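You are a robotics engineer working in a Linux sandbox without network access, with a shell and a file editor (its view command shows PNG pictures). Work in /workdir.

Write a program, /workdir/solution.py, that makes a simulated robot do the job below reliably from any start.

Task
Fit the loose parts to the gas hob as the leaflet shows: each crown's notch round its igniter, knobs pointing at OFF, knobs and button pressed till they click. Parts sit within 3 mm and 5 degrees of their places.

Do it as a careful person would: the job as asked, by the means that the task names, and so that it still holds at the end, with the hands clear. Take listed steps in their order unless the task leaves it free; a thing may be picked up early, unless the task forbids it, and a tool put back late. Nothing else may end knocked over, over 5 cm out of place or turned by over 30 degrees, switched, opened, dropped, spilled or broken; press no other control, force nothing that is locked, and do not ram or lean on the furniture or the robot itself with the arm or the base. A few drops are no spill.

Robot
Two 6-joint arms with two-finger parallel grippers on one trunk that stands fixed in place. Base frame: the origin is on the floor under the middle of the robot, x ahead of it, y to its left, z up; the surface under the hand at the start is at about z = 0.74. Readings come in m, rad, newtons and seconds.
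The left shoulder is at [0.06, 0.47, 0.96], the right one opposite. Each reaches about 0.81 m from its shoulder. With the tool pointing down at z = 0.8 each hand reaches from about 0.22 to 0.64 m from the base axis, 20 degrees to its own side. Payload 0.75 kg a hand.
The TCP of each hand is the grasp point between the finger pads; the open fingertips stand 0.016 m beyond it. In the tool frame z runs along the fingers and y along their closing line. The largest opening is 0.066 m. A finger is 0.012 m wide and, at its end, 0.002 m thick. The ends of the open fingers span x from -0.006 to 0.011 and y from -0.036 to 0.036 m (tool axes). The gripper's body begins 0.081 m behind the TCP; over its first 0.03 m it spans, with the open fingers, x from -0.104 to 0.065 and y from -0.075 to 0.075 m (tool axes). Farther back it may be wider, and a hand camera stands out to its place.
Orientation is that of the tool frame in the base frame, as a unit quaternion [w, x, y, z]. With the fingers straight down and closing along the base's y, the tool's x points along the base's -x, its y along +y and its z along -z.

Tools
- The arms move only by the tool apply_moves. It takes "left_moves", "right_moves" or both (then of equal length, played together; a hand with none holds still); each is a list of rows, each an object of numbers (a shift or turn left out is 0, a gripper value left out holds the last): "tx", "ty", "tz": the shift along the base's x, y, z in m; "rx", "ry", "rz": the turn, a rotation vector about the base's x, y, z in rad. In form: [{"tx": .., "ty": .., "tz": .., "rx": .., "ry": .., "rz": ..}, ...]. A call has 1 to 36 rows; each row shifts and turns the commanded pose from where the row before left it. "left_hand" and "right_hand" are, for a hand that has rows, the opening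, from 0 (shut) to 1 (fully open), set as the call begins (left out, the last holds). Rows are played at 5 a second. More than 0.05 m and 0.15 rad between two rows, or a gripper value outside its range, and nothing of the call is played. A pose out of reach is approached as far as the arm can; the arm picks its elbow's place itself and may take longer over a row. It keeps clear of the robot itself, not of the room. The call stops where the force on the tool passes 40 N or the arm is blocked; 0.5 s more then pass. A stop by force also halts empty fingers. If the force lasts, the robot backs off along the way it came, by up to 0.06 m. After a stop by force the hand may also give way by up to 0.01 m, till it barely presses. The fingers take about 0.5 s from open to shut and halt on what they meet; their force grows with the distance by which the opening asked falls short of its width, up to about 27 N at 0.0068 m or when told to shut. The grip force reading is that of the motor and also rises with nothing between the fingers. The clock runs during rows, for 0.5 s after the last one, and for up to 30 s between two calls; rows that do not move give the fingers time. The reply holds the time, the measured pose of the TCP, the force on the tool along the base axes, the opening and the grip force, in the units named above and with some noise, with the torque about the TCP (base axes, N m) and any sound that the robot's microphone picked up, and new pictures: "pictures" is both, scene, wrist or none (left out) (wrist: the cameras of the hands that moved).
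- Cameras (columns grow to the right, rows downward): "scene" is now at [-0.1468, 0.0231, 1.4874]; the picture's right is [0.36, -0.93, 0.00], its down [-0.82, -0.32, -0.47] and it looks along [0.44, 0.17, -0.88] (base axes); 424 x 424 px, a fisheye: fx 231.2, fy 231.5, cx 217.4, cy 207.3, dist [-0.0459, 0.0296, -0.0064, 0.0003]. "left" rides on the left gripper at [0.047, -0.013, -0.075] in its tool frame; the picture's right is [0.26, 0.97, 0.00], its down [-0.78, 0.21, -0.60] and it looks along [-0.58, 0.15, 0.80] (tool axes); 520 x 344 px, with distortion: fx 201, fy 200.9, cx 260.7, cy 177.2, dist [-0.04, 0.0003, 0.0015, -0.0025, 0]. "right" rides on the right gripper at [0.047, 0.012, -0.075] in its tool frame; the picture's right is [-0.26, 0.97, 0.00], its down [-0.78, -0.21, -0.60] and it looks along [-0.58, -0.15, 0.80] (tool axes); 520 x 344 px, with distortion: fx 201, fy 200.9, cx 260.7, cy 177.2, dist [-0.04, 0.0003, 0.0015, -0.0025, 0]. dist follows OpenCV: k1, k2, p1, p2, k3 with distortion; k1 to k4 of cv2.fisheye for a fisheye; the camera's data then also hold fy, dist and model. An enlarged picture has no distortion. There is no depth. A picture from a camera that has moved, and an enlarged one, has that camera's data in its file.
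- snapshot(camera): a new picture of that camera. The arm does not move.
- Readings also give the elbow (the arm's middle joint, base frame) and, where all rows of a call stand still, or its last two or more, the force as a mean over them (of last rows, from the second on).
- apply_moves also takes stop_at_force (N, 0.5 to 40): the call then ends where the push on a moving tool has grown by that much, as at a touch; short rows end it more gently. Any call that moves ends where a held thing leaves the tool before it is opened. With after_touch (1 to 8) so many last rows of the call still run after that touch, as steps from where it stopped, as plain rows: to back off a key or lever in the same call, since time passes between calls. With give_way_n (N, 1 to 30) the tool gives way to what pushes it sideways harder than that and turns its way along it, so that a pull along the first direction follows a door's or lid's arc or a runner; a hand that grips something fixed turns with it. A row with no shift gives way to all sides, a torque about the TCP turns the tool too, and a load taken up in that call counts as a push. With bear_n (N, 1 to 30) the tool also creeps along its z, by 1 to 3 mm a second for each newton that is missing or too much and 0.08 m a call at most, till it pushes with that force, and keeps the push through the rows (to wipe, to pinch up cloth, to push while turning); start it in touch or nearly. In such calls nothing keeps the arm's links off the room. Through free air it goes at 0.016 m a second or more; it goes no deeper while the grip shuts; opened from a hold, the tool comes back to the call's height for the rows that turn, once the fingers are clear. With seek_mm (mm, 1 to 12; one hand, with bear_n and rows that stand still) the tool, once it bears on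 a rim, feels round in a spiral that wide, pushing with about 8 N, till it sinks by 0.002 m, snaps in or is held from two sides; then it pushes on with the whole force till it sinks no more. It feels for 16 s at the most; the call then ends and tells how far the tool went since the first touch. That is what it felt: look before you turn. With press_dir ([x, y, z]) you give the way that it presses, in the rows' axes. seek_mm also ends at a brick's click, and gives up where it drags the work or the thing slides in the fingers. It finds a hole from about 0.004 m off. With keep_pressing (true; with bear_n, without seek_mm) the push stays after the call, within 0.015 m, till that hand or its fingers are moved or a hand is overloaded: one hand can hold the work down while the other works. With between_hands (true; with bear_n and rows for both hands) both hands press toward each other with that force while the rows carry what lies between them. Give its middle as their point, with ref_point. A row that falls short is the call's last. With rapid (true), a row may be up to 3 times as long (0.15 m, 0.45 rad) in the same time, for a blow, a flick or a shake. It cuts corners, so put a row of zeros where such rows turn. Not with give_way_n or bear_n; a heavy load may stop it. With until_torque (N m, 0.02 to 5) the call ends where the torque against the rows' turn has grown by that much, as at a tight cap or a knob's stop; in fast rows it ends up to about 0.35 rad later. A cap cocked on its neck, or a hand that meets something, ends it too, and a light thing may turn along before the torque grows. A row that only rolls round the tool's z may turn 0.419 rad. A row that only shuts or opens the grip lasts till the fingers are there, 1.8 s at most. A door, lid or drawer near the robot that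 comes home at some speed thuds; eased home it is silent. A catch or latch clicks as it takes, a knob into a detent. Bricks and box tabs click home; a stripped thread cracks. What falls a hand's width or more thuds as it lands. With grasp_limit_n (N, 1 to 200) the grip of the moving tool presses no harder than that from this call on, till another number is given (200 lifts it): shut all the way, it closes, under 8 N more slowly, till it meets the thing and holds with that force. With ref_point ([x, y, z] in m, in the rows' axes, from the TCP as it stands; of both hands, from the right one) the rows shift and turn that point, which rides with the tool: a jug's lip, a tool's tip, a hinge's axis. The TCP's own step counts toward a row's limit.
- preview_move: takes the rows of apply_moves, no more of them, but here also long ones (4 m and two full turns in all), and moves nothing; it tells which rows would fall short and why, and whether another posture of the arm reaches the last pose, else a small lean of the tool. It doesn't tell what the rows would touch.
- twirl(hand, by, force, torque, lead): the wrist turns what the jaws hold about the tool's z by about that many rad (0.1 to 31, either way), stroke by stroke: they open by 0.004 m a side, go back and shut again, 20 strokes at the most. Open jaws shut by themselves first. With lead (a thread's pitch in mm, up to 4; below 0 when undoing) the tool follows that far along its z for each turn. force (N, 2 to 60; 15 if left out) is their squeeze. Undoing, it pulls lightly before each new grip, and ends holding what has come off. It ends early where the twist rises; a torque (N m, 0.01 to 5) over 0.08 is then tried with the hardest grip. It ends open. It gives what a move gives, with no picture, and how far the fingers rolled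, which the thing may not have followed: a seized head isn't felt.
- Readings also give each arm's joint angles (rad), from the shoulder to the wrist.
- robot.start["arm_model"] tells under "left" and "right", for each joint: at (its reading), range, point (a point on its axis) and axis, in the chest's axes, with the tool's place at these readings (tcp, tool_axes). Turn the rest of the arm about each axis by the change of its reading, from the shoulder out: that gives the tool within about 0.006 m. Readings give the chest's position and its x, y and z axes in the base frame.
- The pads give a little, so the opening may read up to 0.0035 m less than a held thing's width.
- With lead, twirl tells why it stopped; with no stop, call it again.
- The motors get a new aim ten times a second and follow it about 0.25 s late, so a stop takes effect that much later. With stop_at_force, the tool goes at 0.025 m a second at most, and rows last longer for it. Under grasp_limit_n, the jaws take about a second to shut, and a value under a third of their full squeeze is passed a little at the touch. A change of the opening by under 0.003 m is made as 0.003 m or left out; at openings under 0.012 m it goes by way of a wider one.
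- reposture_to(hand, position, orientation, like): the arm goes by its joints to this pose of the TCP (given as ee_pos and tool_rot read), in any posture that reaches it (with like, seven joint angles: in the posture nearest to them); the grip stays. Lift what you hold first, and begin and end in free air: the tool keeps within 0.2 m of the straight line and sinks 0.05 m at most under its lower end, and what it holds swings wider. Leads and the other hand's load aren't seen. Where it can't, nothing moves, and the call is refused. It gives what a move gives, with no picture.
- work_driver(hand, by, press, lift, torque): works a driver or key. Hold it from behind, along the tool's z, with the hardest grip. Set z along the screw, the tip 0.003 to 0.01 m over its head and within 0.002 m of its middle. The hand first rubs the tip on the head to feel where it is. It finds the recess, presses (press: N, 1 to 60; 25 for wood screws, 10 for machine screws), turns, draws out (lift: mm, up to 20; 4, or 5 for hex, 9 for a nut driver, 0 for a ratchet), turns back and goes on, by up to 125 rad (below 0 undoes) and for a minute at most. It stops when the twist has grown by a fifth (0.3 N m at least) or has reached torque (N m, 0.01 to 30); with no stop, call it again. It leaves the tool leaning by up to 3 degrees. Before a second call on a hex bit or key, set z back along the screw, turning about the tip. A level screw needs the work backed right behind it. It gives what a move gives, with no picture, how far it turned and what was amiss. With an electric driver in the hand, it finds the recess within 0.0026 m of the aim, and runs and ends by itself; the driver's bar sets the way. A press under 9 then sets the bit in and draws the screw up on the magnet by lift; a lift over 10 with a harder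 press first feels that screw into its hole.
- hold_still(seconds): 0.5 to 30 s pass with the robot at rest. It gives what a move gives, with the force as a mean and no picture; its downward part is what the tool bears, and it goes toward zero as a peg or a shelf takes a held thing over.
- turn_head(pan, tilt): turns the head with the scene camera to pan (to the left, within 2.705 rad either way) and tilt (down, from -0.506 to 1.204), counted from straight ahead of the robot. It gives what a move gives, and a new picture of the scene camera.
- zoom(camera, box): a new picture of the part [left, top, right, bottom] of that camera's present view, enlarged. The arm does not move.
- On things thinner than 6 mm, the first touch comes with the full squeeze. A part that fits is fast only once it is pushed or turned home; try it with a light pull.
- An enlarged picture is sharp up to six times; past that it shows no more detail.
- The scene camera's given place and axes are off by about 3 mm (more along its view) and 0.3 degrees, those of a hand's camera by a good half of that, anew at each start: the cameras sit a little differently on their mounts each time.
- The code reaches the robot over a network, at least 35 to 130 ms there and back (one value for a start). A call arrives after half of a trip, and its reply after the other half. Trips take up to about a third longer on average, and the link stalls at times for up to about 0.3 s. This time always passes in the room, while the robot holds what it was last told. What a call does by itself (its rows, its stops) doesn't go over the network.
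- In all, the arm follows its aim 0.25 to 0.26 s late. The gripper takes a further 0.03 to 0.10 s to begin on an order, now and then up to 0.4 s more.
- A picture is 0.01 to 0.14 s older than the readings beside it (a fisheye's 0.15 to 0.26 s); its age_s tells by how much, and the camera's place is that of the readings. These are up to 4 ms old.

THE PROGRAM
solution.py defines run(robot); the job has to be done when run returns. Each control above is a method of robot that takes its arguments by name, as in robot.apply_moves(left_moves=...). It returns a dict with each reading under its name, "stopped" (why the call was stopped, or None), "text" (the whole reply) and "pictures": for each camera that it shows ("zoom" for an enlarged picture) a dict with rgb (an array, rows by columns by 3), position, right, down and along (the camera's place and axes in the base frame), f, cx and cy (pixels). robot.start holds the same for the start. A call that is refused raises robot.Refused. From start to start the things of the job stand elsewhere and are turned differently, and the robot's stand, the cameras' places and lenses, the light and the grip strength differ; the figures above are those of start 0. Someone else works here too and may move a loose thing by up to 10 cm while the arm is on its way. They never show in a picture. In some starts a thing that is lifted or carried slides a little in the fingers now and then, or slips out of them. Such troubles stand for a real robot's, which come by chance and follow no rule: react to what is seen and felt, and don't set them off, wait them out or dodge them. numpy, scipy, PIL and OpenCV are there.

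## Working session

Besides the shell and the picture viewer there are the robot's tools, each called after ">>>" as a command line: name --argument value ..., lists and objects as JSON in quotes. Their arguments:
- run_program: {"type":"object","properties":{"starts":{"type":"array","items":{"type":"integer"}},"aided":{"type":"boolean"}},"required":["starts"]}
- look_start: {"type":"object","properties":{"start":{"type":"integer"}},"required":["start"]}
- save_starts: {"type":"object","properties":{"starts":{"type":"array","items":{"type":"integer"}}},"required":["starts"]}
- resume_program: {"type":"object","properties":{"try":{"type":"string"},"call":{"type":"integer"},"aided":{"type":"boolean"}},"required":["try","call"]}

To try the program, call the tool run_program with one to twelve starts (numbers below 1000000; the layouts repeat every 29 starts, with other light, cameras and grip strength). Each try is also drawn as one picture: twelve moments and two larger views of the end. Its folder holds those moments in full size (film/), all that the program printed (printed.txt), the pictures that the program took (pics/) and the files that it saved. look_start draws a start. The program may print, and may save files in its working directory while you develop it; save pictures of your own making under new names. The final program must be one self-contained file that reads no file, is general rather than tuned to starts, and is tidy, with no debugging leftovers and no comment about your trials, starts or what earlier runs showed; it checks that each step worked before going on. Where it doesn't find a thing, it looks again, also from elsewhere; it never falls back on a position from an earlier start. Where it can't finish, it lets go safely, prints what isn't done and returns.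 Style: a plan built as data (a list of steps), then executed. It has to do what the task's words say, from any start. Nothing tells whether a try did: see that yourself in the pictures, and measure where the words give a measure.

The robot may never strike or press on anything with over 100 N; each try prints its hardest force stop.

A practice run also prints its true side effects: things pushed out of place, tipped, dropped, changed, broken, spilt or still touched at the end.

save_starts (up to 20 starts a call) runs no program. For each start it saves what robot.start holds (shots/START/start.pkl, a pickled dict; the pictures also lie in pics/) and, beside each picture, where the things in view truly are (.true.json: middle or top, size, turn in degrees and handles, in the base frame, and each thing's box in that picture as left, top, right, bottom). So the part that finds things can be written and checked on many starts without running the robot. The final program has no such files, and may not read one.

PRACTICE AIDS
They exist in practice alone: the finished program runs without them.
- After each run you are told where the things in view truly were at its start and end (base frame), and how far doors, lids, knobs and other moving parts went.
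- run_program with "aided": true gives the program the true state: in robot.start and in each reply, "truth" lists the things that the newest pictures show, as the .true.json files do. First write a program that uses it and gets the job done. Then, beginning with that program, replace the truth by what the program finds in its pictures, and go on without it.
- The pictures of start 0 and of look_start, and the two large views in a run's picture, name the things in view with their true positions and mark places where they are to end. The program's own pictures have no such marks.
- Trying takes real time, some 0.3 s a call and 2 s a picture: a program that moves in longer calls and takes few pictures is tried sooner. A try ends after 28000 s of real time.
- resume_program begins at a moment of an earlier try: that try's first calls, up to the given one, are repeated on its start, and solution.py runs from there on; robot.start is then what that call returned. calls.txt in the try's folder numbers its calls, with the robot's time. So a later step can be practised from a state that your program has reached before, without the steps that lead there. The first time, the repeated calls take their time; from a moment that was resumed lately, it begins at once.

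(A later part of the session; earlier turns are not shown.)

View /workdir/view/a.png

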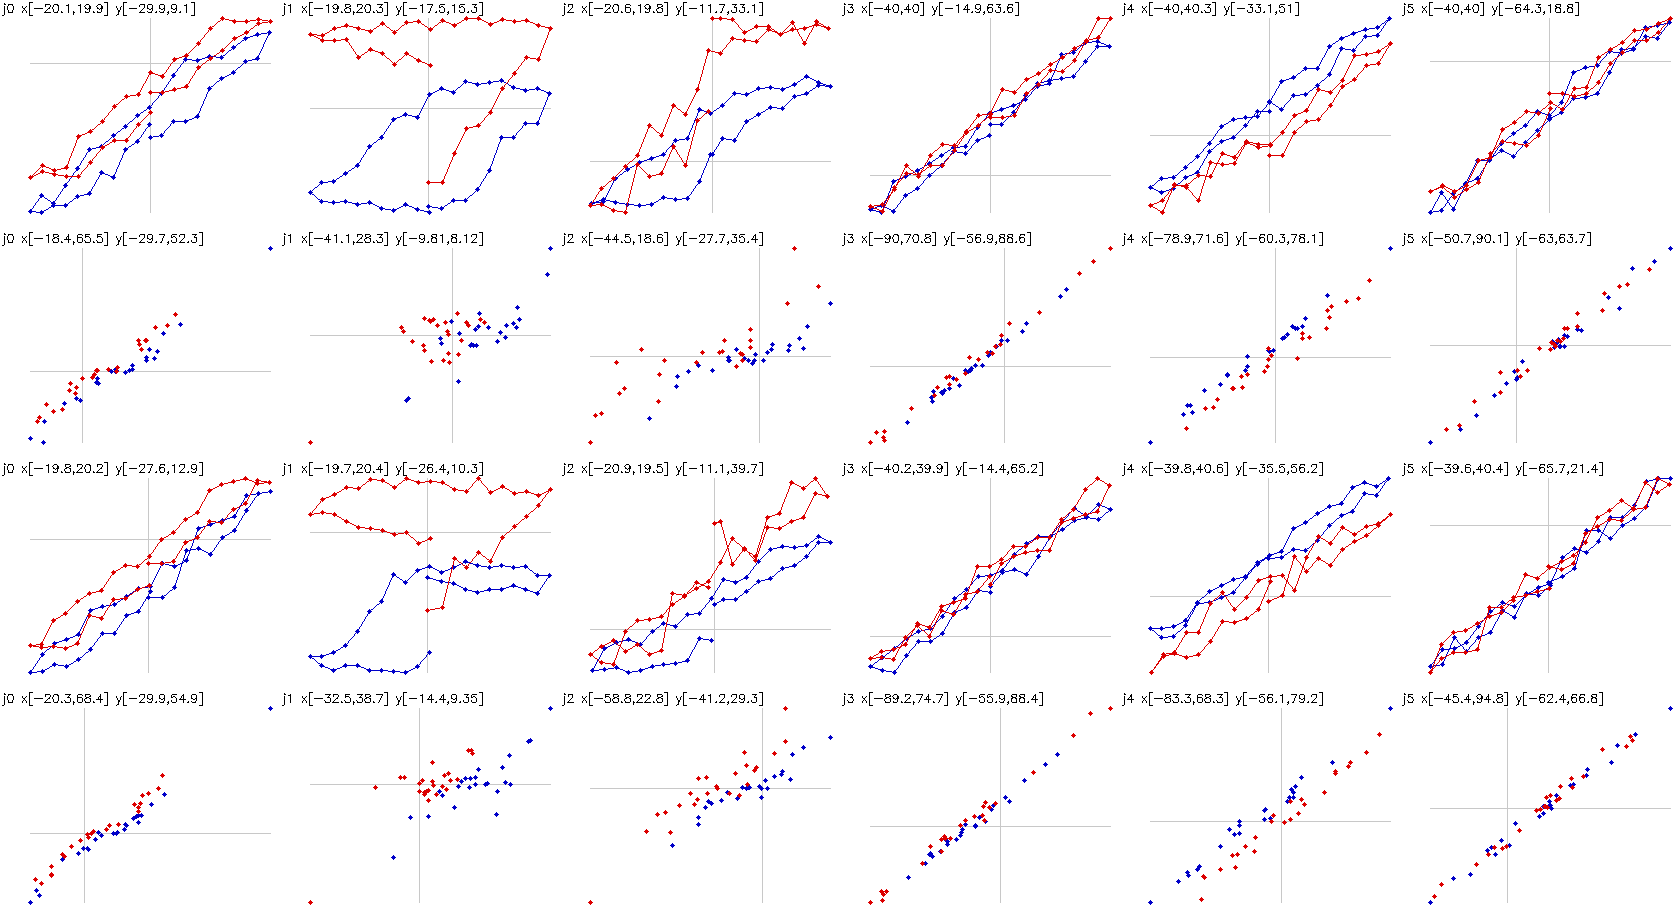

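```bash
cd /workdir; ls -la . src dev runs; wc -l src/*.py
```

```text
.:
total 56
drwxr-xr-x 10 agent agent 4096 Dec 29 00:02 .
drwxr-xr-x 22 root  root  4096 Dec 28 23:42 ..
drwxr-xr-x  2 agent agent 4096 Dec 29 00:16 dev
drwxr-xr-x  2 agent agent 4096 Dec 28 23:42 pics
drwxr-xr-x 17 agent agent 4096 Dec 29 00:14 runs
drwxr-xr-x 31 agent agent 4096 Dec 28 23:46 shots
-rw-r--r--  1 agent agent 8432 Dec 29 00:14 solution.py
drwxr-xr-x  2 agent agent 4096 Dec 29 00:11 src
drwxr-xr-x  3 agent agent 4096 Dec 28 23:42 start0
drwxr-xr-x  2 agent agent 4096 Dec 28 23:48 tools
drwxr-xr-x  2 agent agent 4096 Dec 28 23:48 view

dev:
total 396
drwxr-xr-x  2 agent agent   4096 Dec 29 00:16 .
drwxr-xr-x 10 agent agent   4096 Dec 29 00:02 ..
-rw-r--r--  1 agent agent   2279 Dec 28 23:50 base0.py
-rw-r--r--  1 agent agent   2199 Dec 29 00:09 bundle.py
-rw-r--r--  1 agent agent   1524 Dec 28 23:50 e1.py
-rw-r--r--  1 agent agent   1547 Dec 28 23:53 e2.py
-rw-r--r--  1 agent agent   1921 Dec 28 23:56 e3.py
-rw-r--r--  1 agent agent   1663 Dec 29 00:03 e4.py
-rw-r--r--  1 agent agent    983 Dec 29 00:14 e5.py
-rw-r--r--  1 agent agent 268243 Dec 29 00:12 errdata.pkl
-rw-r--r--  1 agent agent  53063 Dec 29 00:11 hobfit.pkl
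-rw-r--r--  1 agent agent   1466 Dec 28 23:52 kin0.py
-rw-r--r--  1 agent agent   2696 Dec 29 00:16 lib.py
-rw-r--r--  1 agent agent    643 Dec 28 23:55 t1.py
-rw-r--r--  1 agent agent    568 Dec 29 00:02 t2.py
-rw-r--r--  1 agent agent    933 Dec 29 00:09 t3.py
-rw-r--r--  1 agent agent   2015 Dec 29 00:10 t4.py
-rw-r--r--  1 agent agent   3041 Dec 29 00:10 t5.py
-rw-r--r--  1 agent agent   1751 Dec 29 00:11 t6.py
-rw-r--r--  1 agent agent   2095 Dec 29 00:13 t7.py
-rw-r--r--  1 agent agent    509 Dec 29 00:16 t8.py
-rw-r--r--  1 agent agent   1289 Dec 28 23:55 v0.py

runs:
total 68
drwxr-xr-x 17 agent agent 4096 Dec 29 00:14 .
drwxr-xr-x 10 agent agent 4096 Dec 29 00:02 ..
drwxr-xr-x  3 agent agent 4096 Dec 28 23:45 002_start1
drwxr-xr-x  4 agent agent 4096 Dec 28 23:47 004_start0
drwxr-xr-x  4 agent agent 4096 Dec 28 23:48 005_start0
drwxr-xr-x  4 agent agent 4096 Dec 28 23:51 006_start0
drwxr-xr-x  4 agent agent 4096 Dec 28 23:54 007_start0
drwxr-xr-x  4 agent agent 4096 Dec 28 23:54 007_start13
drwxr-xr-x  4 agent agent 4096 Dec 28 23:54 007_start2
drwxr-xr-x  4 agent agent 4096 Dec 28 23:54 007_start6
drwxr-xr-x  4 agent agent 4096 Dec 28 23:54 007_start7
drwxr-xr-x  4 agent agent 4096 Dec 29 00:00 008_start0
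drwxr-xr-x  4 agent agent 4096 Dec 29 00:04 009_start0
drwxr-xr-x  4 agent agent 4096 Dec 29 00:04 009_start4
drwxr-xr-x  4 agent agent 4096 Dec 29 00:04 009_start9
drwxr-xr-x  4 agent agent 4096 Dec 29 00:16 010_start0
drwxr-xr-x  4 agent agent 4096 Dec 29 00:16 010_start7

src:
total 36
drwxr-xr-x  2 agent agent 4096 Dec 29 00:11 .
drwxr-xr-x 10 agent agent 4096 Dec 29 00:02 ..
-rw-r--r--  1 agent agent 2372 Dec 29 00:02 a_head.py
-rw-r--r--  1 agent agent 2818 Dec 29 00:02 b_picture.py
-rw-r--r--  1 agent agent 9283 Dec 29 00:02 c_edges.py
-rw-r--r--  1 agent agent 1978 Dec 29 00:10 d_gripper.py
-rw-r--r--  1 agent agent 2798 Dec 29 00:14 e_arm.py
   99 src/a_head.py
   61 src/b_picture.py
  182 src/c_edges.py
   43 src/d_gripper.py
   55 src/e_arm.py
  440 total
```

```bash
cd /workdir; cat src/a_head.py src/b_picture.py src/c_edges.py
```

```text
"""Fits the loose parts of a gas hob in the order of its leaflet.

Every part and the hob itself are known as edge models. The head camera finds
them roughly; the hand cameras fit the models closely, which also tells how
far each hand truly lies from its readings. The job is a list of steps (see
PLAN); each step is done, checked in a picture and repeated if need be.
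"""
import itertools
from dataclasses import dataclass, field

import cv2
import numpy as np
from scipy import ndimage
from scipy.spatial.transform import Rotation

MM = 0.001
DEG = np.pi / 180
UP = np.array([0.0, 0.0, 1.0])


# ------------------------------------------------------------------ poses

def turn(vector):
    return Rotation.from_rotvec(vector).as_matrix()


def turn_of(matrix):
    return Rotation.from_matrix(matrix).as_rotvec()


def about_x(angle):
    return turn([angle, 0, 0])


def about_y(angle):
    return turn([0, angle, 0])


def about_z(angle):
    return turn([0, 0, angle])


def pose(position=(0, 0, 0), rotation=np.eye(3)):
    matrix = np.eye(4)
    matrix[:3, :3] = rotation
    matrix[:3, 3] = position
    return matrix


def inverse(a):
    return pose(-a[:3, :3].T @ a[:3, 3], a[:3, :3].T)


def carry(a, points):
    """The points, given in the frame a, in the frame that a is given in."""
    return np.asarray(points) @ a[:3, :3].T + a[:3, 3]


def shifted(a, shift):
    return pose(a[:3, 3] + shift, a[:3, :3])


def nudged(a, twist):
    """The pose a, shifted and turned about its own origin in the outer axes."""
    return pose(a[:3, 3] + twist[:3], turn(twist[3:]) @ a[:3, :3])


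def gap(a, b):
    """The twist with which nudged() takes a to b."""
    return np.r_[b[:3, 3] - a[:3, 3], turn_of(b[:3, :3] @ a[:3, :3].T)]


def wrap(angle, period=2 * np.pi):
    return (angle + period / 2) % period - period / 2


def heading(a):
    return np.arctan2(a[1, 0] - a[0, 1], a[0, 0] + a[1, 1])


def lean(a):
    return np.arccos(np.clip(a[2, 2], -1, 1))


def norm(vector):
    return np.linalg.norm(vector, axis=-1)


def unit(vector):
    return vector / (norm(vector)[..., None] + 1e-12)


def spread(shift, tilt, yaw=None, rise=None):
    """A covariance of twists from the sizes of its parts."""
    sizes = [shift, shift, shift if rise is None else rise,
             tilt, tilt, tilt if yaw is None else yaw]
    return np.diag(np.square(sizes))


# --------------------------------------------------------------- pictures

class Picture:
    """A picture with its lens and the place of its camera as reported."""

    def __init__(self, data):
        self.rgb = np.asarray(data["rgb"])
        self.size = np.array(self.rgb.shape[1::-1])
        self.focal = np.array([data["f"], data.get("fy", data["f"])])
        self.centre = np.array([data["cx"], data["cy"]])
        self.lens = data.get("model")
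        self.dist = np.asarray(data.get("dist", ()), float)
        u, _, v = np.linalg.svd(np.c_[data["right"], data["down"], data["along"]])
        self.camera = pose(data["position"], u @ v)
        self.hidden = np.zeros(self.rgb.shape[:2], bool)
        self._blurred = {}

    def pixels(self, points):
        """Where points, given in the camera's frame, show."""
        flat = points[..., :2] / np.maximum(points[..., 2:], 1e-3)
        r2 = np.sum(flat ** 2, axis=-1, keepdims=True)
        if self.lens == "fisheye":
            radius = np.sqrt(r2) + 1e-12
            angle = np.arctan(radius)
            flat = flat * angle / radius * np.polyval([*self.dist[::-1], 1], angle ** 2)
        elif self.lens:
            k1, k2, p1, p2, k3 = self.dist
            r2 = np.minimum(r2, 4.0)
            flat = (flat * np.polyval([k3, k2, k1, 1], r2) + r2 * [p2, p1]
                    + 2 * flat * (flat @ [p2, p1])[..., None])
        return self.centre + self.focal * flat

    def rays(self, pixels):
        """The directions, in the camera's frame, that show at these pixels."""
        pixels = np.asarray(pixels, float)
        rays = np.ones(pixels.shape[:-1] + (3,))
        rays[..., :2] = (pixels - self.centre) / self.focal
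        for _ in range(25 if self.lens else 0):
            rays[..., :2] += (pixels - self.pixels(rays)) / self.focal
        return unit(rays)

    def shows(self, pixels, margin=2):
        inside = np.all((pixels >= margin) & (pixels <= self.size - 1 - margin), axis=-1)
        column, row = np.moveaxis(np.clip(np.rint(pixels), 0, self.size - 1).astype(int), -1, 0)
        return inside & ~self.hidden[row, column]

    def blurred(self, sigma):
        """Log brightness and two colour differences, smoothed."""
        if sigma not in self._blurred:
            light = np.log(cv2.GaussianBlur(self.rgb.astype(np.float32), (0, 0), sigma) + 25)
            mix = np.float32([[0.3, 0.5, 0.2], [0.7, 0, -0.7], [0.4, -0.8, 0.4]])
            self._blurred[sigma] = light @ mix.T
        return self._blurred[sigma]

    def sample(self, pixels, sigma=0.8):
        """blurred() at a two-dimensional array of pixels."""
        where = np.float32(pixels)
        return cv2.remap(self.blurred(sigma), where[..., 0], where[..., 1],
                         cv2.INTER_LINEAR, borderMode=cv2.BORDER_REPLICATE)


# ------------------------------------------------------------ edge models

DARK, LIGHT, ANY = 1, -1, 0


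class Shape:
    """Edges that can be seen, and the solids that can hide them.

    Each edge point has a tangent and an outward direction; its shade tells
    whether the inner side is the darker one, the lighter one, or either.
    """

    def __init__(self):
        self.rows = np.zeros((0, 14))
        self.solids = []

    def _add(self, points, tangents, outward, shade, weight, facing):
        count = len(points)
        columns = [points, tangents, outward, facing, [shade], [weight]]
        block = np.hstack([np.broadcast_to(c, (count, np.shape(c)[-1])) for c in columns])
        self.rows = np.vstack([self.rows, block])

    def circle(self, centre, radius, shade=ANY, weight=1.0, slope=None, arc=(0, 2 * np.pi), step=3 * MM):
        """A level circle. With slope (outward, upward) it is an edge only where
        a surface that faces that way is turned from the camera."""
        count = max(16, int((arc[1] - arc[0]) * radius / step))
        angles = arc[0] + (np.arange(count) + 0.5) * (arc[1] - arc[0]) / count
        outward = np.c_[np.cos(angles), np.sin(angles), 0 * angles]
        facing = np.zeros(3) if slope is None else -(slope[0] * outward + slope[1] * UP)
        self._add(centre + radius * outward, np.cross(UP, outward), outward, shade, weight, facing)

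    def line(self, start, end, outward, shade=ANY, weight=1.0, facing=(0, 0, 0), step=3 * MM):
        start, end = np.asarray(start, float), np.asarray(end, float)
        count = max(3, int(norm(end - start) / step))
        along = (np.arange(count)[:, None] + 0.5) / count
        self._add(start + along * (end - start), unit(end - start), outward, shade, weight, facing)

    def ring(self, centre, height, outer, inner=0.0, outer_top=None):
        """A solid of revolution that stands on centre."""
        self.solids.append(np.r_[centre, height, outer, outer if outer_top is None else outer_top, inner])

    def include(self, other, place, edges=True):
        """Adds another shape that stands upright at this place."""
        if edges:
            rows = other.rows.copy()
            rows[:, :3] = carry(place, rows[:, :3])
            for k in (3, 6, 9):
                rows[:, k:k + 3] = rows[:, k:k + 3] @ place[:3, :3].T
            self.rows = np.vstack([self.rows, rows])
        self.solids += [np.r_[carry(place, s[:3]), s[3:]] for s in other.solids]

    def hides(self, points, eye, margin=-0.3 * MM):
        """Which points lie behind a solid, seen from the eye."""
        hidden = np.zeros(len(points), bool)
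        rays = eye - points
        rise = np.where(np.abs(rays[:, 2]) < 1e-6, 1e-6, rays[:, 2])
        for x, y, z, height, outer, outer_top, inner in self.solids:
            level = np.linspace(-margin, height + margin, 7)[:, None]
            share = (z + level - points[:, 2]) / rise
            radius = norm(points[:, :2] + share[..., None] * rays[:, :2] - [x, y])
            limit = outer + (outer_top - outer) * level / height + margin
            inside = (radius < limit) & (radius > (inner - margin if inner else -1))
            hidden |= np.any(inside & (share > 0) & (share < 1), axis=0)
        return hidden

    def seen_from(self, eye):
        rows = self.rows
        rows = rows[np.sum(rows[:, 9:12] * (eye - rows[:, :3]), axis=1) >= 0]
        return rows[~self.hides(rows[:, :3], eye)]


@dataclass
class Fit:
    """A shape's pose in a camera's frame, and how well the picture bears it out."""
    place: np.ndarray
    covariance: np.ndarray
    matched: float
    count: float


def project_edges(picture, rows, place):
    """Pixels and outward picture normals of the edge points."""
    points = carry(place, rows[:, :3])
    pixels = picture.pixels(points)
    tangents = picture.pixels(points + 1e-4 * rows[:, 3:6] @ place[:3, :3].T) - pixels
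    outward = picture.pixels(points + 1e-4 * rows[:, 6:9] @ place[:3, :3].T) - pixels
    normals = unit(np.c_[tangents[:, 1], -tangents[:, 0]])
    normals *= np.where(np.sum(normals * outward, axis=1) < 0, -1, 1)[:, None]
    return points, pixels, normals


def visible_edges(picture, shape, place):
    rows = shape.seen_from(inverse(place)[:3, 3])
    points = carry(place, rows[:, :3])
    return rows[(points[:, 2] > 0.02) & picture.shows(picture.pixels(points))]


def contrast(change, shade):
    """How much a change of colour across an edge looks like that edge."""
    whole = norm(change)
    return np.where(shade == ANY, whole, np.where(change[..., 0] * shade > 0, whole, 0))


def find_edges(picture, pixels, normals, shade, reach):
    """The offset along each normal of the best edge within reach, and its strength."""
    sigma = 0.8 if reach < 5 else 1.3
    step = 0.5 if reach < 5 else 1.0
    offsets = np.arange(-np.ceil(reach / step) - 2, np.ceil(reach / step) + 3) * step
    tangents = np.c_[-normals[:, 1], normals[:, 0]]
    across = pixels[:, None] + offsets[:, None] * normals[:, None]
    profile = sum(picture.sample(across + k * tangents[:, None], sigma) for k in (-1.5, 0, 1.5)) / 3
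    strength = contrast((profile[:, 2:] - profile[:, :-2]) * sigma / step, shade[:, None])
    left, middle, right = strength[:, :-2], strength[:, 1:-1], strength[:, 2:]
    offsets = offsets[2:-2]
    peaks = (middle >= left) & (middle > right) & picture.shows(across[:, 2:-2], 1)
    merit = np.where(peaks, np.sqrt(middle) * np.exp(-0.5 * (offsets / reach) ** 2), 0)
    best = np.arange(len(pixels)), np.argmax(merit, axis=1)
    bend = np.minimum(left[best] - 2 * middle[best] + right[best], -1e-9)
    fine = np.clip(0.5 * (left[best] - right[best]) / bend, -0.5, 0.5)
    return offsets[best[1]] + fine * step, np.where(merit[best] > 0, middle[best], 0)


def edge_equations(picture, shape, place, reach):
    """Per edge point: how a twist of the place moves it, its miss, and its weight."""
    rows = visible_edges(picture, shape, place)
    if len(rows) == 0:
        return np.zeros((0, 6)), np.zeros(0), np.zeros(0), np.zeros(0)
    points, pixels, normals = project_edges(picture, rows, place)
    miss, strength = find_edges(picture, pixels, normals, rows[:, 12], reach)
    slope = np.stack([np.sum((picture.pixels(points + 1e-5 * axis) - pixels) * normals, axis=1) / 1e-5
                      for axis in np.eye(3)], axis=1)
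    jacobian = np.c_[slope, np.cross(points - place[:3, 3], slope)]
    return jacobian, miss, np.clip((strength - 0.015) / 0.05, 0, 1) * rows[:, 13], rows[:, 13]


def refine(pictures, shape, place, expected, covariance, reaches):
    """Pulls the shape onto the edges of pictures that one camera took from one place."""
    stiffness = np.linalg.inv(covariance)
    for reach in reaches:
        parts = [edge_equations(picture, shape, place, reach) for picture in pictures]
        jacobian, miss, weight, worth = (np.concatenate(p) for p in zip(*parts))
        offset, twist = gap(expected, place), np.zeros(6)
        for scale in (reach / 2, reach / 3, reach / 4):
            trust = weight / (1 + ((miss - jacobian @ twist) / scale) ** 2) ** 2 / (3 * scale) ** 2
            information = stiffness + jacobian.T @ (trust[:, None] * jacobian)
            twist = np.linalg.solve(information, jacobian.T @ (trust * miss) - stiffness @ offset)
        place = nudged(place, twist)
    count = np.sum(weight * np.exp(-0.5 * ((miss - jacobian @ twist) / 0.8) ** 2))
    return Fit(place, np.linalg.inv(information), count / max(worth.sum(), 1e-9), count)


def promising_places(picture, shape, expected, covariance, keep, tries=1500):
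    """The best of many places drawn round the expected one, judged on blurred edges."""
    rows = visible_edges(picture, shape, expected)
    if len(rows) < 8:
        return []
    rows = rows[np.linspace(0, len(rows) - 1, min(len(rows), 200)).astype(int)]
    points, _, normals = project_edges(picture, rows, expected)
    arms = points - expected[:3, 3]
    draws = np.random.default_rng(0).standard_normal((tries, 6)) * 1.2
    twists = draws @ np.linalg.cholesky(covariance).T
    turns = Rotation.from_rotvec(twists[:, 3:]).as_matrix()
    pixels = picture.pixels(arms @ turns.transpose(0, 2, 1) + expected[:3, 3] + twists[:, None, :3])
    width = float(np.clip(np.rint(np.median(np.std(pixels, axis=0)) / 6), 1, 4))
    change = (picture.sample(pixels + width * normals, width)
              - picture.sample(pixels - width * normals, width))
    merit = np.tanh(contrast(change, rows[:, 12]) / 0.2) * picture.shows(pixels) @ rows[:, 13]
    chosen = []
    for k in np.argsort(-merit)[:100]:
        if all(np.mean(norm(pixels[k] - pixels[j])) > 3 * width for j in chosen):
            chosen.append(k)
    return [nudged(expected, twists[k]) for k in chosen[:keep]]


def fit_shape(pictures, shape, expected, covariance, keep=4):
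    """The best fit near the expected place; the search is made in the first picture."""
    starts = [expected] + promising_places(pictures[0], shape, expected, covariance, keep)
    fits = [refine(pictures[:1], shape, s, expected, covariance, (10, 7, 5, 3, 2)) for s in starts]
    best = max(fits, key=lambda fit: fit.count)
    return refine(pictures, shape, best.place, expected, covariance, (4, 3, 2, 2, 1.5, 1.5))
```

```bash
cd /workdir; cat src/d_gripper.py src/e_arm.py dev/lib.py dev/base0.py
```

```text
# ---------------------------------------------------------------- gripper

WIDEST = 0.066
# Corners of one finger in the tool frame, with y counted from its tip's inner face.
TIP_FRONT = np.array([8.6, -0.1, 15.4]) * MM
TIP_BACK = np.array([-1.0, -0.1, 15.4]) * MM
TIP_OUTER = np.array([8.6, 2.3, 15.4]) * MM
SPINE = np.array([14.5, 15.0, -14.0]) * MM
HEEL = np.array([-18.6, 4.7, -34.0]) * MM
FINGER_BLOCKS = [
    np.array([TIP_FRONT, TIP_BACK, TIP_OUTER, [-0.001, 0.0023, 0.0154], [0.021, 0.005, -0.044],
              [0.021, 0.028, -0.044], [-0.027, 0.0055, -0.054], [-0.027, 0.028, -0.054]]),
    np.array([[x, y, z] for x, z in [(20, -37), (28, -42), (31, -50), (28, -58), (-27, -54), (-27, -62)]
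              for y in (5.5, 29)]) * MM,
    np.array([[x, y, z] for x in (-22, 22) for y in (3, 31) for z in (-56, -74)]) * MM,
]


def on_finger(points, side, opening):
    return (np.asarray(points) + [0, opening / 2, 0]) * [1, side, 1]


def finger_shape(opening):
    shape = Shape()
    for side in (1, -1):
        front, back, outer, spine, heel = on_finger(
            [TIP_FRONT, TIP_BACK, TIP_OUTER, SPINE, HEEL], side, opening)
        shape.line(0.9 * front + 0.1 * back, 0.1 * front + 0.9 * back, [0, -side, 1], DARK, step=MM)
        shape.line(0.95 * outer + 0.05 * spine, spine, [1, 0, 1], DARK, step=1.5 * MM)
        shape.line(0.97 * back + 0.03 * heel, heel, [0, -side, 0], DARK, step=2 * MM)
    return shape


def mask_fingers(picture, mount, opening):
    """Marks the pixels that the camera's own fingers cover."""
    mask = np.zeros(picture.hidden.shape, np.uint8)
    for side, block in itertools.product((1, -1), FINGER_BLOCKS):
        pixels = picture.pixels(carry(inverse(mount), on_finger(block, side, opening)))
        cv2.fillConvexPoly(mask, cv2.convexHull(np.int32(np.clip(pixels, -5000, 5000))), 1)
    width = 2 * int(1.5 + picture.focal[0] / 200) + 1
    picture.hidden |= cv2.dilate(mask, np.ones((width, width), np.uint8)) > 0


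# ------------------------------------------------------------- kinematics

TURNING = [0, 1, 3, 4, 5, 6]
DOWN = np.diag([-1.0, 1.0, -1.0])


class Kinematics:
    """A six-joint arm with a spherical wrist, from the robot's own description."""

    def __init__(self, model, chest):
        self.limits = np.array(model["range"])[TURNING]
        self.axes = unit(np.array(model["axis"], float)[TURNING])
        self.points = np.array(model["point"])[TURNING] + chest
        self.tool = pose(np.array(model["tcp"]) + chest,
                         Rotation.from_matrix(np.array(model["tool_axes"]).T).as_matrix())
        self.tool, self.axes, self.points = self._chain(-np.array(model["at"])[TURNING])
        self.signs = np.sign(self.axes.sum(axis=1))
        self.shoulder = self.points[1]
        self.upper = (self.points[2] - self.shoulder)[[0, 2]]
        self.forearm = self.points[4, 2] - self.points[2, 2]
        self.hand = self.tool[2, 3] - self.points[4, 2]

    def _chain(self, joints):
        frame, axes, points = np.eye(4), [], []
        for axis, point, rotation in zip(self.axes, self.points, turn(self.axes * joints[:, None])):
            axes.append(frame[:3, :3] @ axis)
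            points.append(carry(frame, point))
            frame = frame @ pose(point - rotation @ point, rotation)
        return frame @ self.tool, np.array(axes), np.array(points)

    def forward(self, joints):
        """The tool's pose and its Jacobian."""
        tool, axes, points = self._chain(joints)
        return tool, np.c_[np.cross(axes, tool[:3, 3] - points), axes].T

    def solve(self, tools):
        """Elbow-up joints for tool poses, and how much reach is left (below 0: too far)."""
        rotations = tools[..., :3, :3] @ self.tool[:3, :3].T
        wrist = tools[..., :3, 3] - self.hand * rotations[..., 2] - self.shoulder
        waist = np.arctan2(wrist[..., 1], wrist[..., 0])
        upper, span = norm(self.upper), norm(wrist)
        cosine = (span ** 2 - upper ** 2 - self.forearm ** 2) / (2 * upper * self.forearm)
        bend = np.arccos(np.clip(cosine, -1, 1))
        slope = (np.arctan2(norm(wrist[..., :2]), wrist[..., 2])
                 - np.arctan2(self.forearm * np.sin(bend), upper + self.forearm * np.cos(bend)))
        offset = np.arctan2(*self.upper)
        forearm = Rotation.from_euler("ZY", np.stack([waist, slope + bend], axis=-1)).as_matrix()
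        m = np.swapaxes(forearm, -1, -2) @ rotations
        joints = np.stack([waist, slope - offset, bend + offset,
                           np.arctan2(m[..., 1, 2], m[..., 0, 2]),
                           np.arccos(np.clip(m[..., 2, 2], -1, 1)),
                           np.arctan2(m[..., 2, 1], -m[..., 2, 0])], axis=-1)
        return joints * self.signs, upper + self.forearm - span


import pickle,glob,sys,time,os
for f in sorted(glob.glob('/workdir/src/[a-z]_*.py')): exec(compile(open(f).read(),f,'exec'))
np.set_printoptions(precision=4,suppress=True,linewidth=170)
def load(f): return pickle.load(open(f,'rb'))
def quat(q): return Rotation.from_quat([q[1],q[2],q[3],q[0]]).as_matrix()
def readpose(r,h): return pose(r[h+'_ee_pos'],quat(r[h+'_tool_rot']))
def draw(pic,items,scale=2,text=None):
    im=cv2.resize(np.ascontiguousarray(pic.rgb[:,:,::-1]),None,fx=scale,fy=scale,interpolation=cv2.INTER_CUBIC)
    im=(255*(im/255.)**0.7).astype(np.uint8)
    m=cv2.resize(pic.hidden.astype(np.uint8),None,fx=scale,fy=scale,interpolation=cv2.INTER_NEAREST)
    cv2.drawContours(im,cv2.findContours(m,cv2.RETR_LIST,cv2.CHAIN_APPROX_NONE)[0],-1,(255,0,255),1)
    for shape,place,col in items:
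        rows=visible_edges(pic,shape,place)
        for u in pic.pixels(carry(place,rows[:,:3])):
            cv2.circle(im,tuple(np.rint(((u+.5)*scale-.5)*16).astype(int)),12,col,-1,cv2.LINE_AA,4)
    if text: cv2.putText(im,text,(3,14),0,.5,(0,255,255),1)
    return im
def grid(L,cols,f='/workdir/view/a.png'):
    h=max(i.shape[0] for i in L); w=max(i.shape[1] for i in L)
    L=[np.pad(i,((0,h-i.shape[0]),(0,w-i.shape[1]),(0,0))) for i in L]
    while len(L)%cols: L.append(L[0]*0)
    cv2.imwrite(f,np.vstack([np.hstack(L[i:i+cols]) for i in range(0,len(L),cols)]))
_mounts={}
def mount_of(run,h):
    if (run,h) not in _mounts:
        s=int(run.rstrip('/').split('start')[-1]); d=load(f'/workdir/shots/{s}/start.pkl'); P=Picture(d['pictures'][h]); e=inverse(P.camera)@readpose(d,h)
        _mounts[run,h]=inverse(fit_shape([P],finger_shape(.066),e,spread(1.5*MM,.15*DEG)).place)
    return _mounts[run,h]
def handpic(run,n,h):
    p=load(f'/workdir/runs/{run}/{n}.pkl'); P=Picture(p); P.read=p['read']; P.tool=readpose(P.read,h); P.mount=mount_of(run,h)
    mask_fingers(P,P.mount,P.read[h+'_grip_width']); return P
def plot(series,w=330,h=230,title='',lines=True):
    im=np.full((h,w,3),255,np.uint8); A=np.vstack([np.c_[x,y] for x,y in series]); lo,hi=A.min(0),A.max(0); hi=np.maximum(hi,lo+1e-9)
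    f=lambda p:(int(30+(p[0]-lo[0])/(hi[0]-lo[0])*(w-40)),int(h-18-(p[1]-lo[1])/(hi[1]-lo[1])*(h-36)))
    cv2.line(im,f((lo[0],0)),f((hi[0],0)),(200,200,200)); cv2.line(im,f((0,lo[1])),f((0,hi[1])),(200,200,200))
    for (x,y),c in zip(series,[(200,0,0),(0,0,220),(0,150,0),(150,0,150),(0,150,150),(0,0,0)]*5):
        P=[f(p) for p in zip(x,y)]
        for p in P: cv2.circle(im,p,2,c,-1)
        if lines:
            for a,b in zip(P,P[1:]): cv2.line(im,a,b,c)
    cv2.putText(im,'%s x[%.3g,%.3g] y[%.3g,%.3g]'%(title,lo[0],hi[0],lo[1],hi[1]),(2,12),0,.4,(0,0,0)); return im
import numpy as np, cv2, pickle, time
from scipy.spatial.transform import Rotation as Rot
np.set_printoptions(precision=4,suppress=True,linewidth=160)
def quat(q): return Rot.from_quat([q[1],q[2],q[3],q[0]]).as_matrix()
DOWN=np.diag([-1.,1,-1])
def Rz(a): return Rot.from_rotvec([0,0,a]).as_matrix()
def Ry(a): return Rot.from_rotvec([0,a,0]).as_matrix()
def Rx(a): return Rot.from_rotvec([a,0,0]).as_matrix()
def rows(d,r=(0,0,0),n=None,step=0.04):
    d=np.array(d,float); r=np.array(r,float)
    n=n or int(max(1,np.ceil(np.linalg.norm(d)/step),np.ceil(np.linalg.norm(r)/0.12)))
    return [dict(zip(['tx','ty','tz','rx','ry','rz'],map(float,np.r_[d,r]/n)))]*n
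def proj(p,X):
    X=np.array(X,float)-p['position']; c=np.array([X@p['right'],X@p['down'],X@p['along']])
    if p.get('model')=='fisheye':
        r=np.hypot(c[0],c[1]); th=np.arctan2(r,c[2]); k=p['dist']
        td=th*(1+k[0]*th**2+k[1]*th**4+k[2]*th**6+k[3]*th**8)
        return np.array([p['cx']+p['f']*td*c[0]/r,p['cy']+p['fy']*td*c[1]/r])
    return np.array([p['cx']+p['f']*c[0]/c[2],p['cy']+p['f']*c[1]/c[2]])
class B:
    def __init__(s,robot): s.rb=robot; s.r=robot.start; s.log=[]
    def pose(s,h): return np.array(s.r[h+'_ee_pos']),quat(s.r[h+'_tool_rot'])
    def call(s,f,**k):
        r=getattr(s.rb,f)(**k)
        if 'left_ee_pos' in r: s.r=r
        s.log.append((f,k,{a:b for a,b in r.items() if a not in('pictures','text')}))
        return r
    def rel(s,h,d,r=(0,0,0),hand=None,n=None,step=0.04,extra=0,**k):
        if hand is not None: k[h+'_hand']=hand
        return s.call('apply_moves',**{h+'_moves':rows(d,r,n,step)+[{'tx':0.}]*extra},**k)
    def go(s,h,p,R,it=1,**k):
        for i in range(it):
            p0,R0=s.pose(h)
            r=s.rel(h,np.array(p)-p0,Rot.from_matrix(R@R0.T).as_rotvec(),**k)
        return r
    def save(s,n,p):
        cv2.imwrite(n+'.png',p['rgb'][:,:,::-1]); p=dict(p); p['read']={a:b for a,b in s.r.items() if a not in('pictures','text')}
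        pickle.dump(p,open(n+'.pkl','wb')); return p
    def snap(s,c,n): return s.save(n,s.call('snapshot',camera=c)['pictures'][c])
    def zoom(s,c,box,n): return s.save(n,s.call('zoom',camera=c,box=[int(round(b)) for b in box])['pictures']['zoom'])
    def done(s): pickle.dump(s.log,open('log.pkl','wb'))
```

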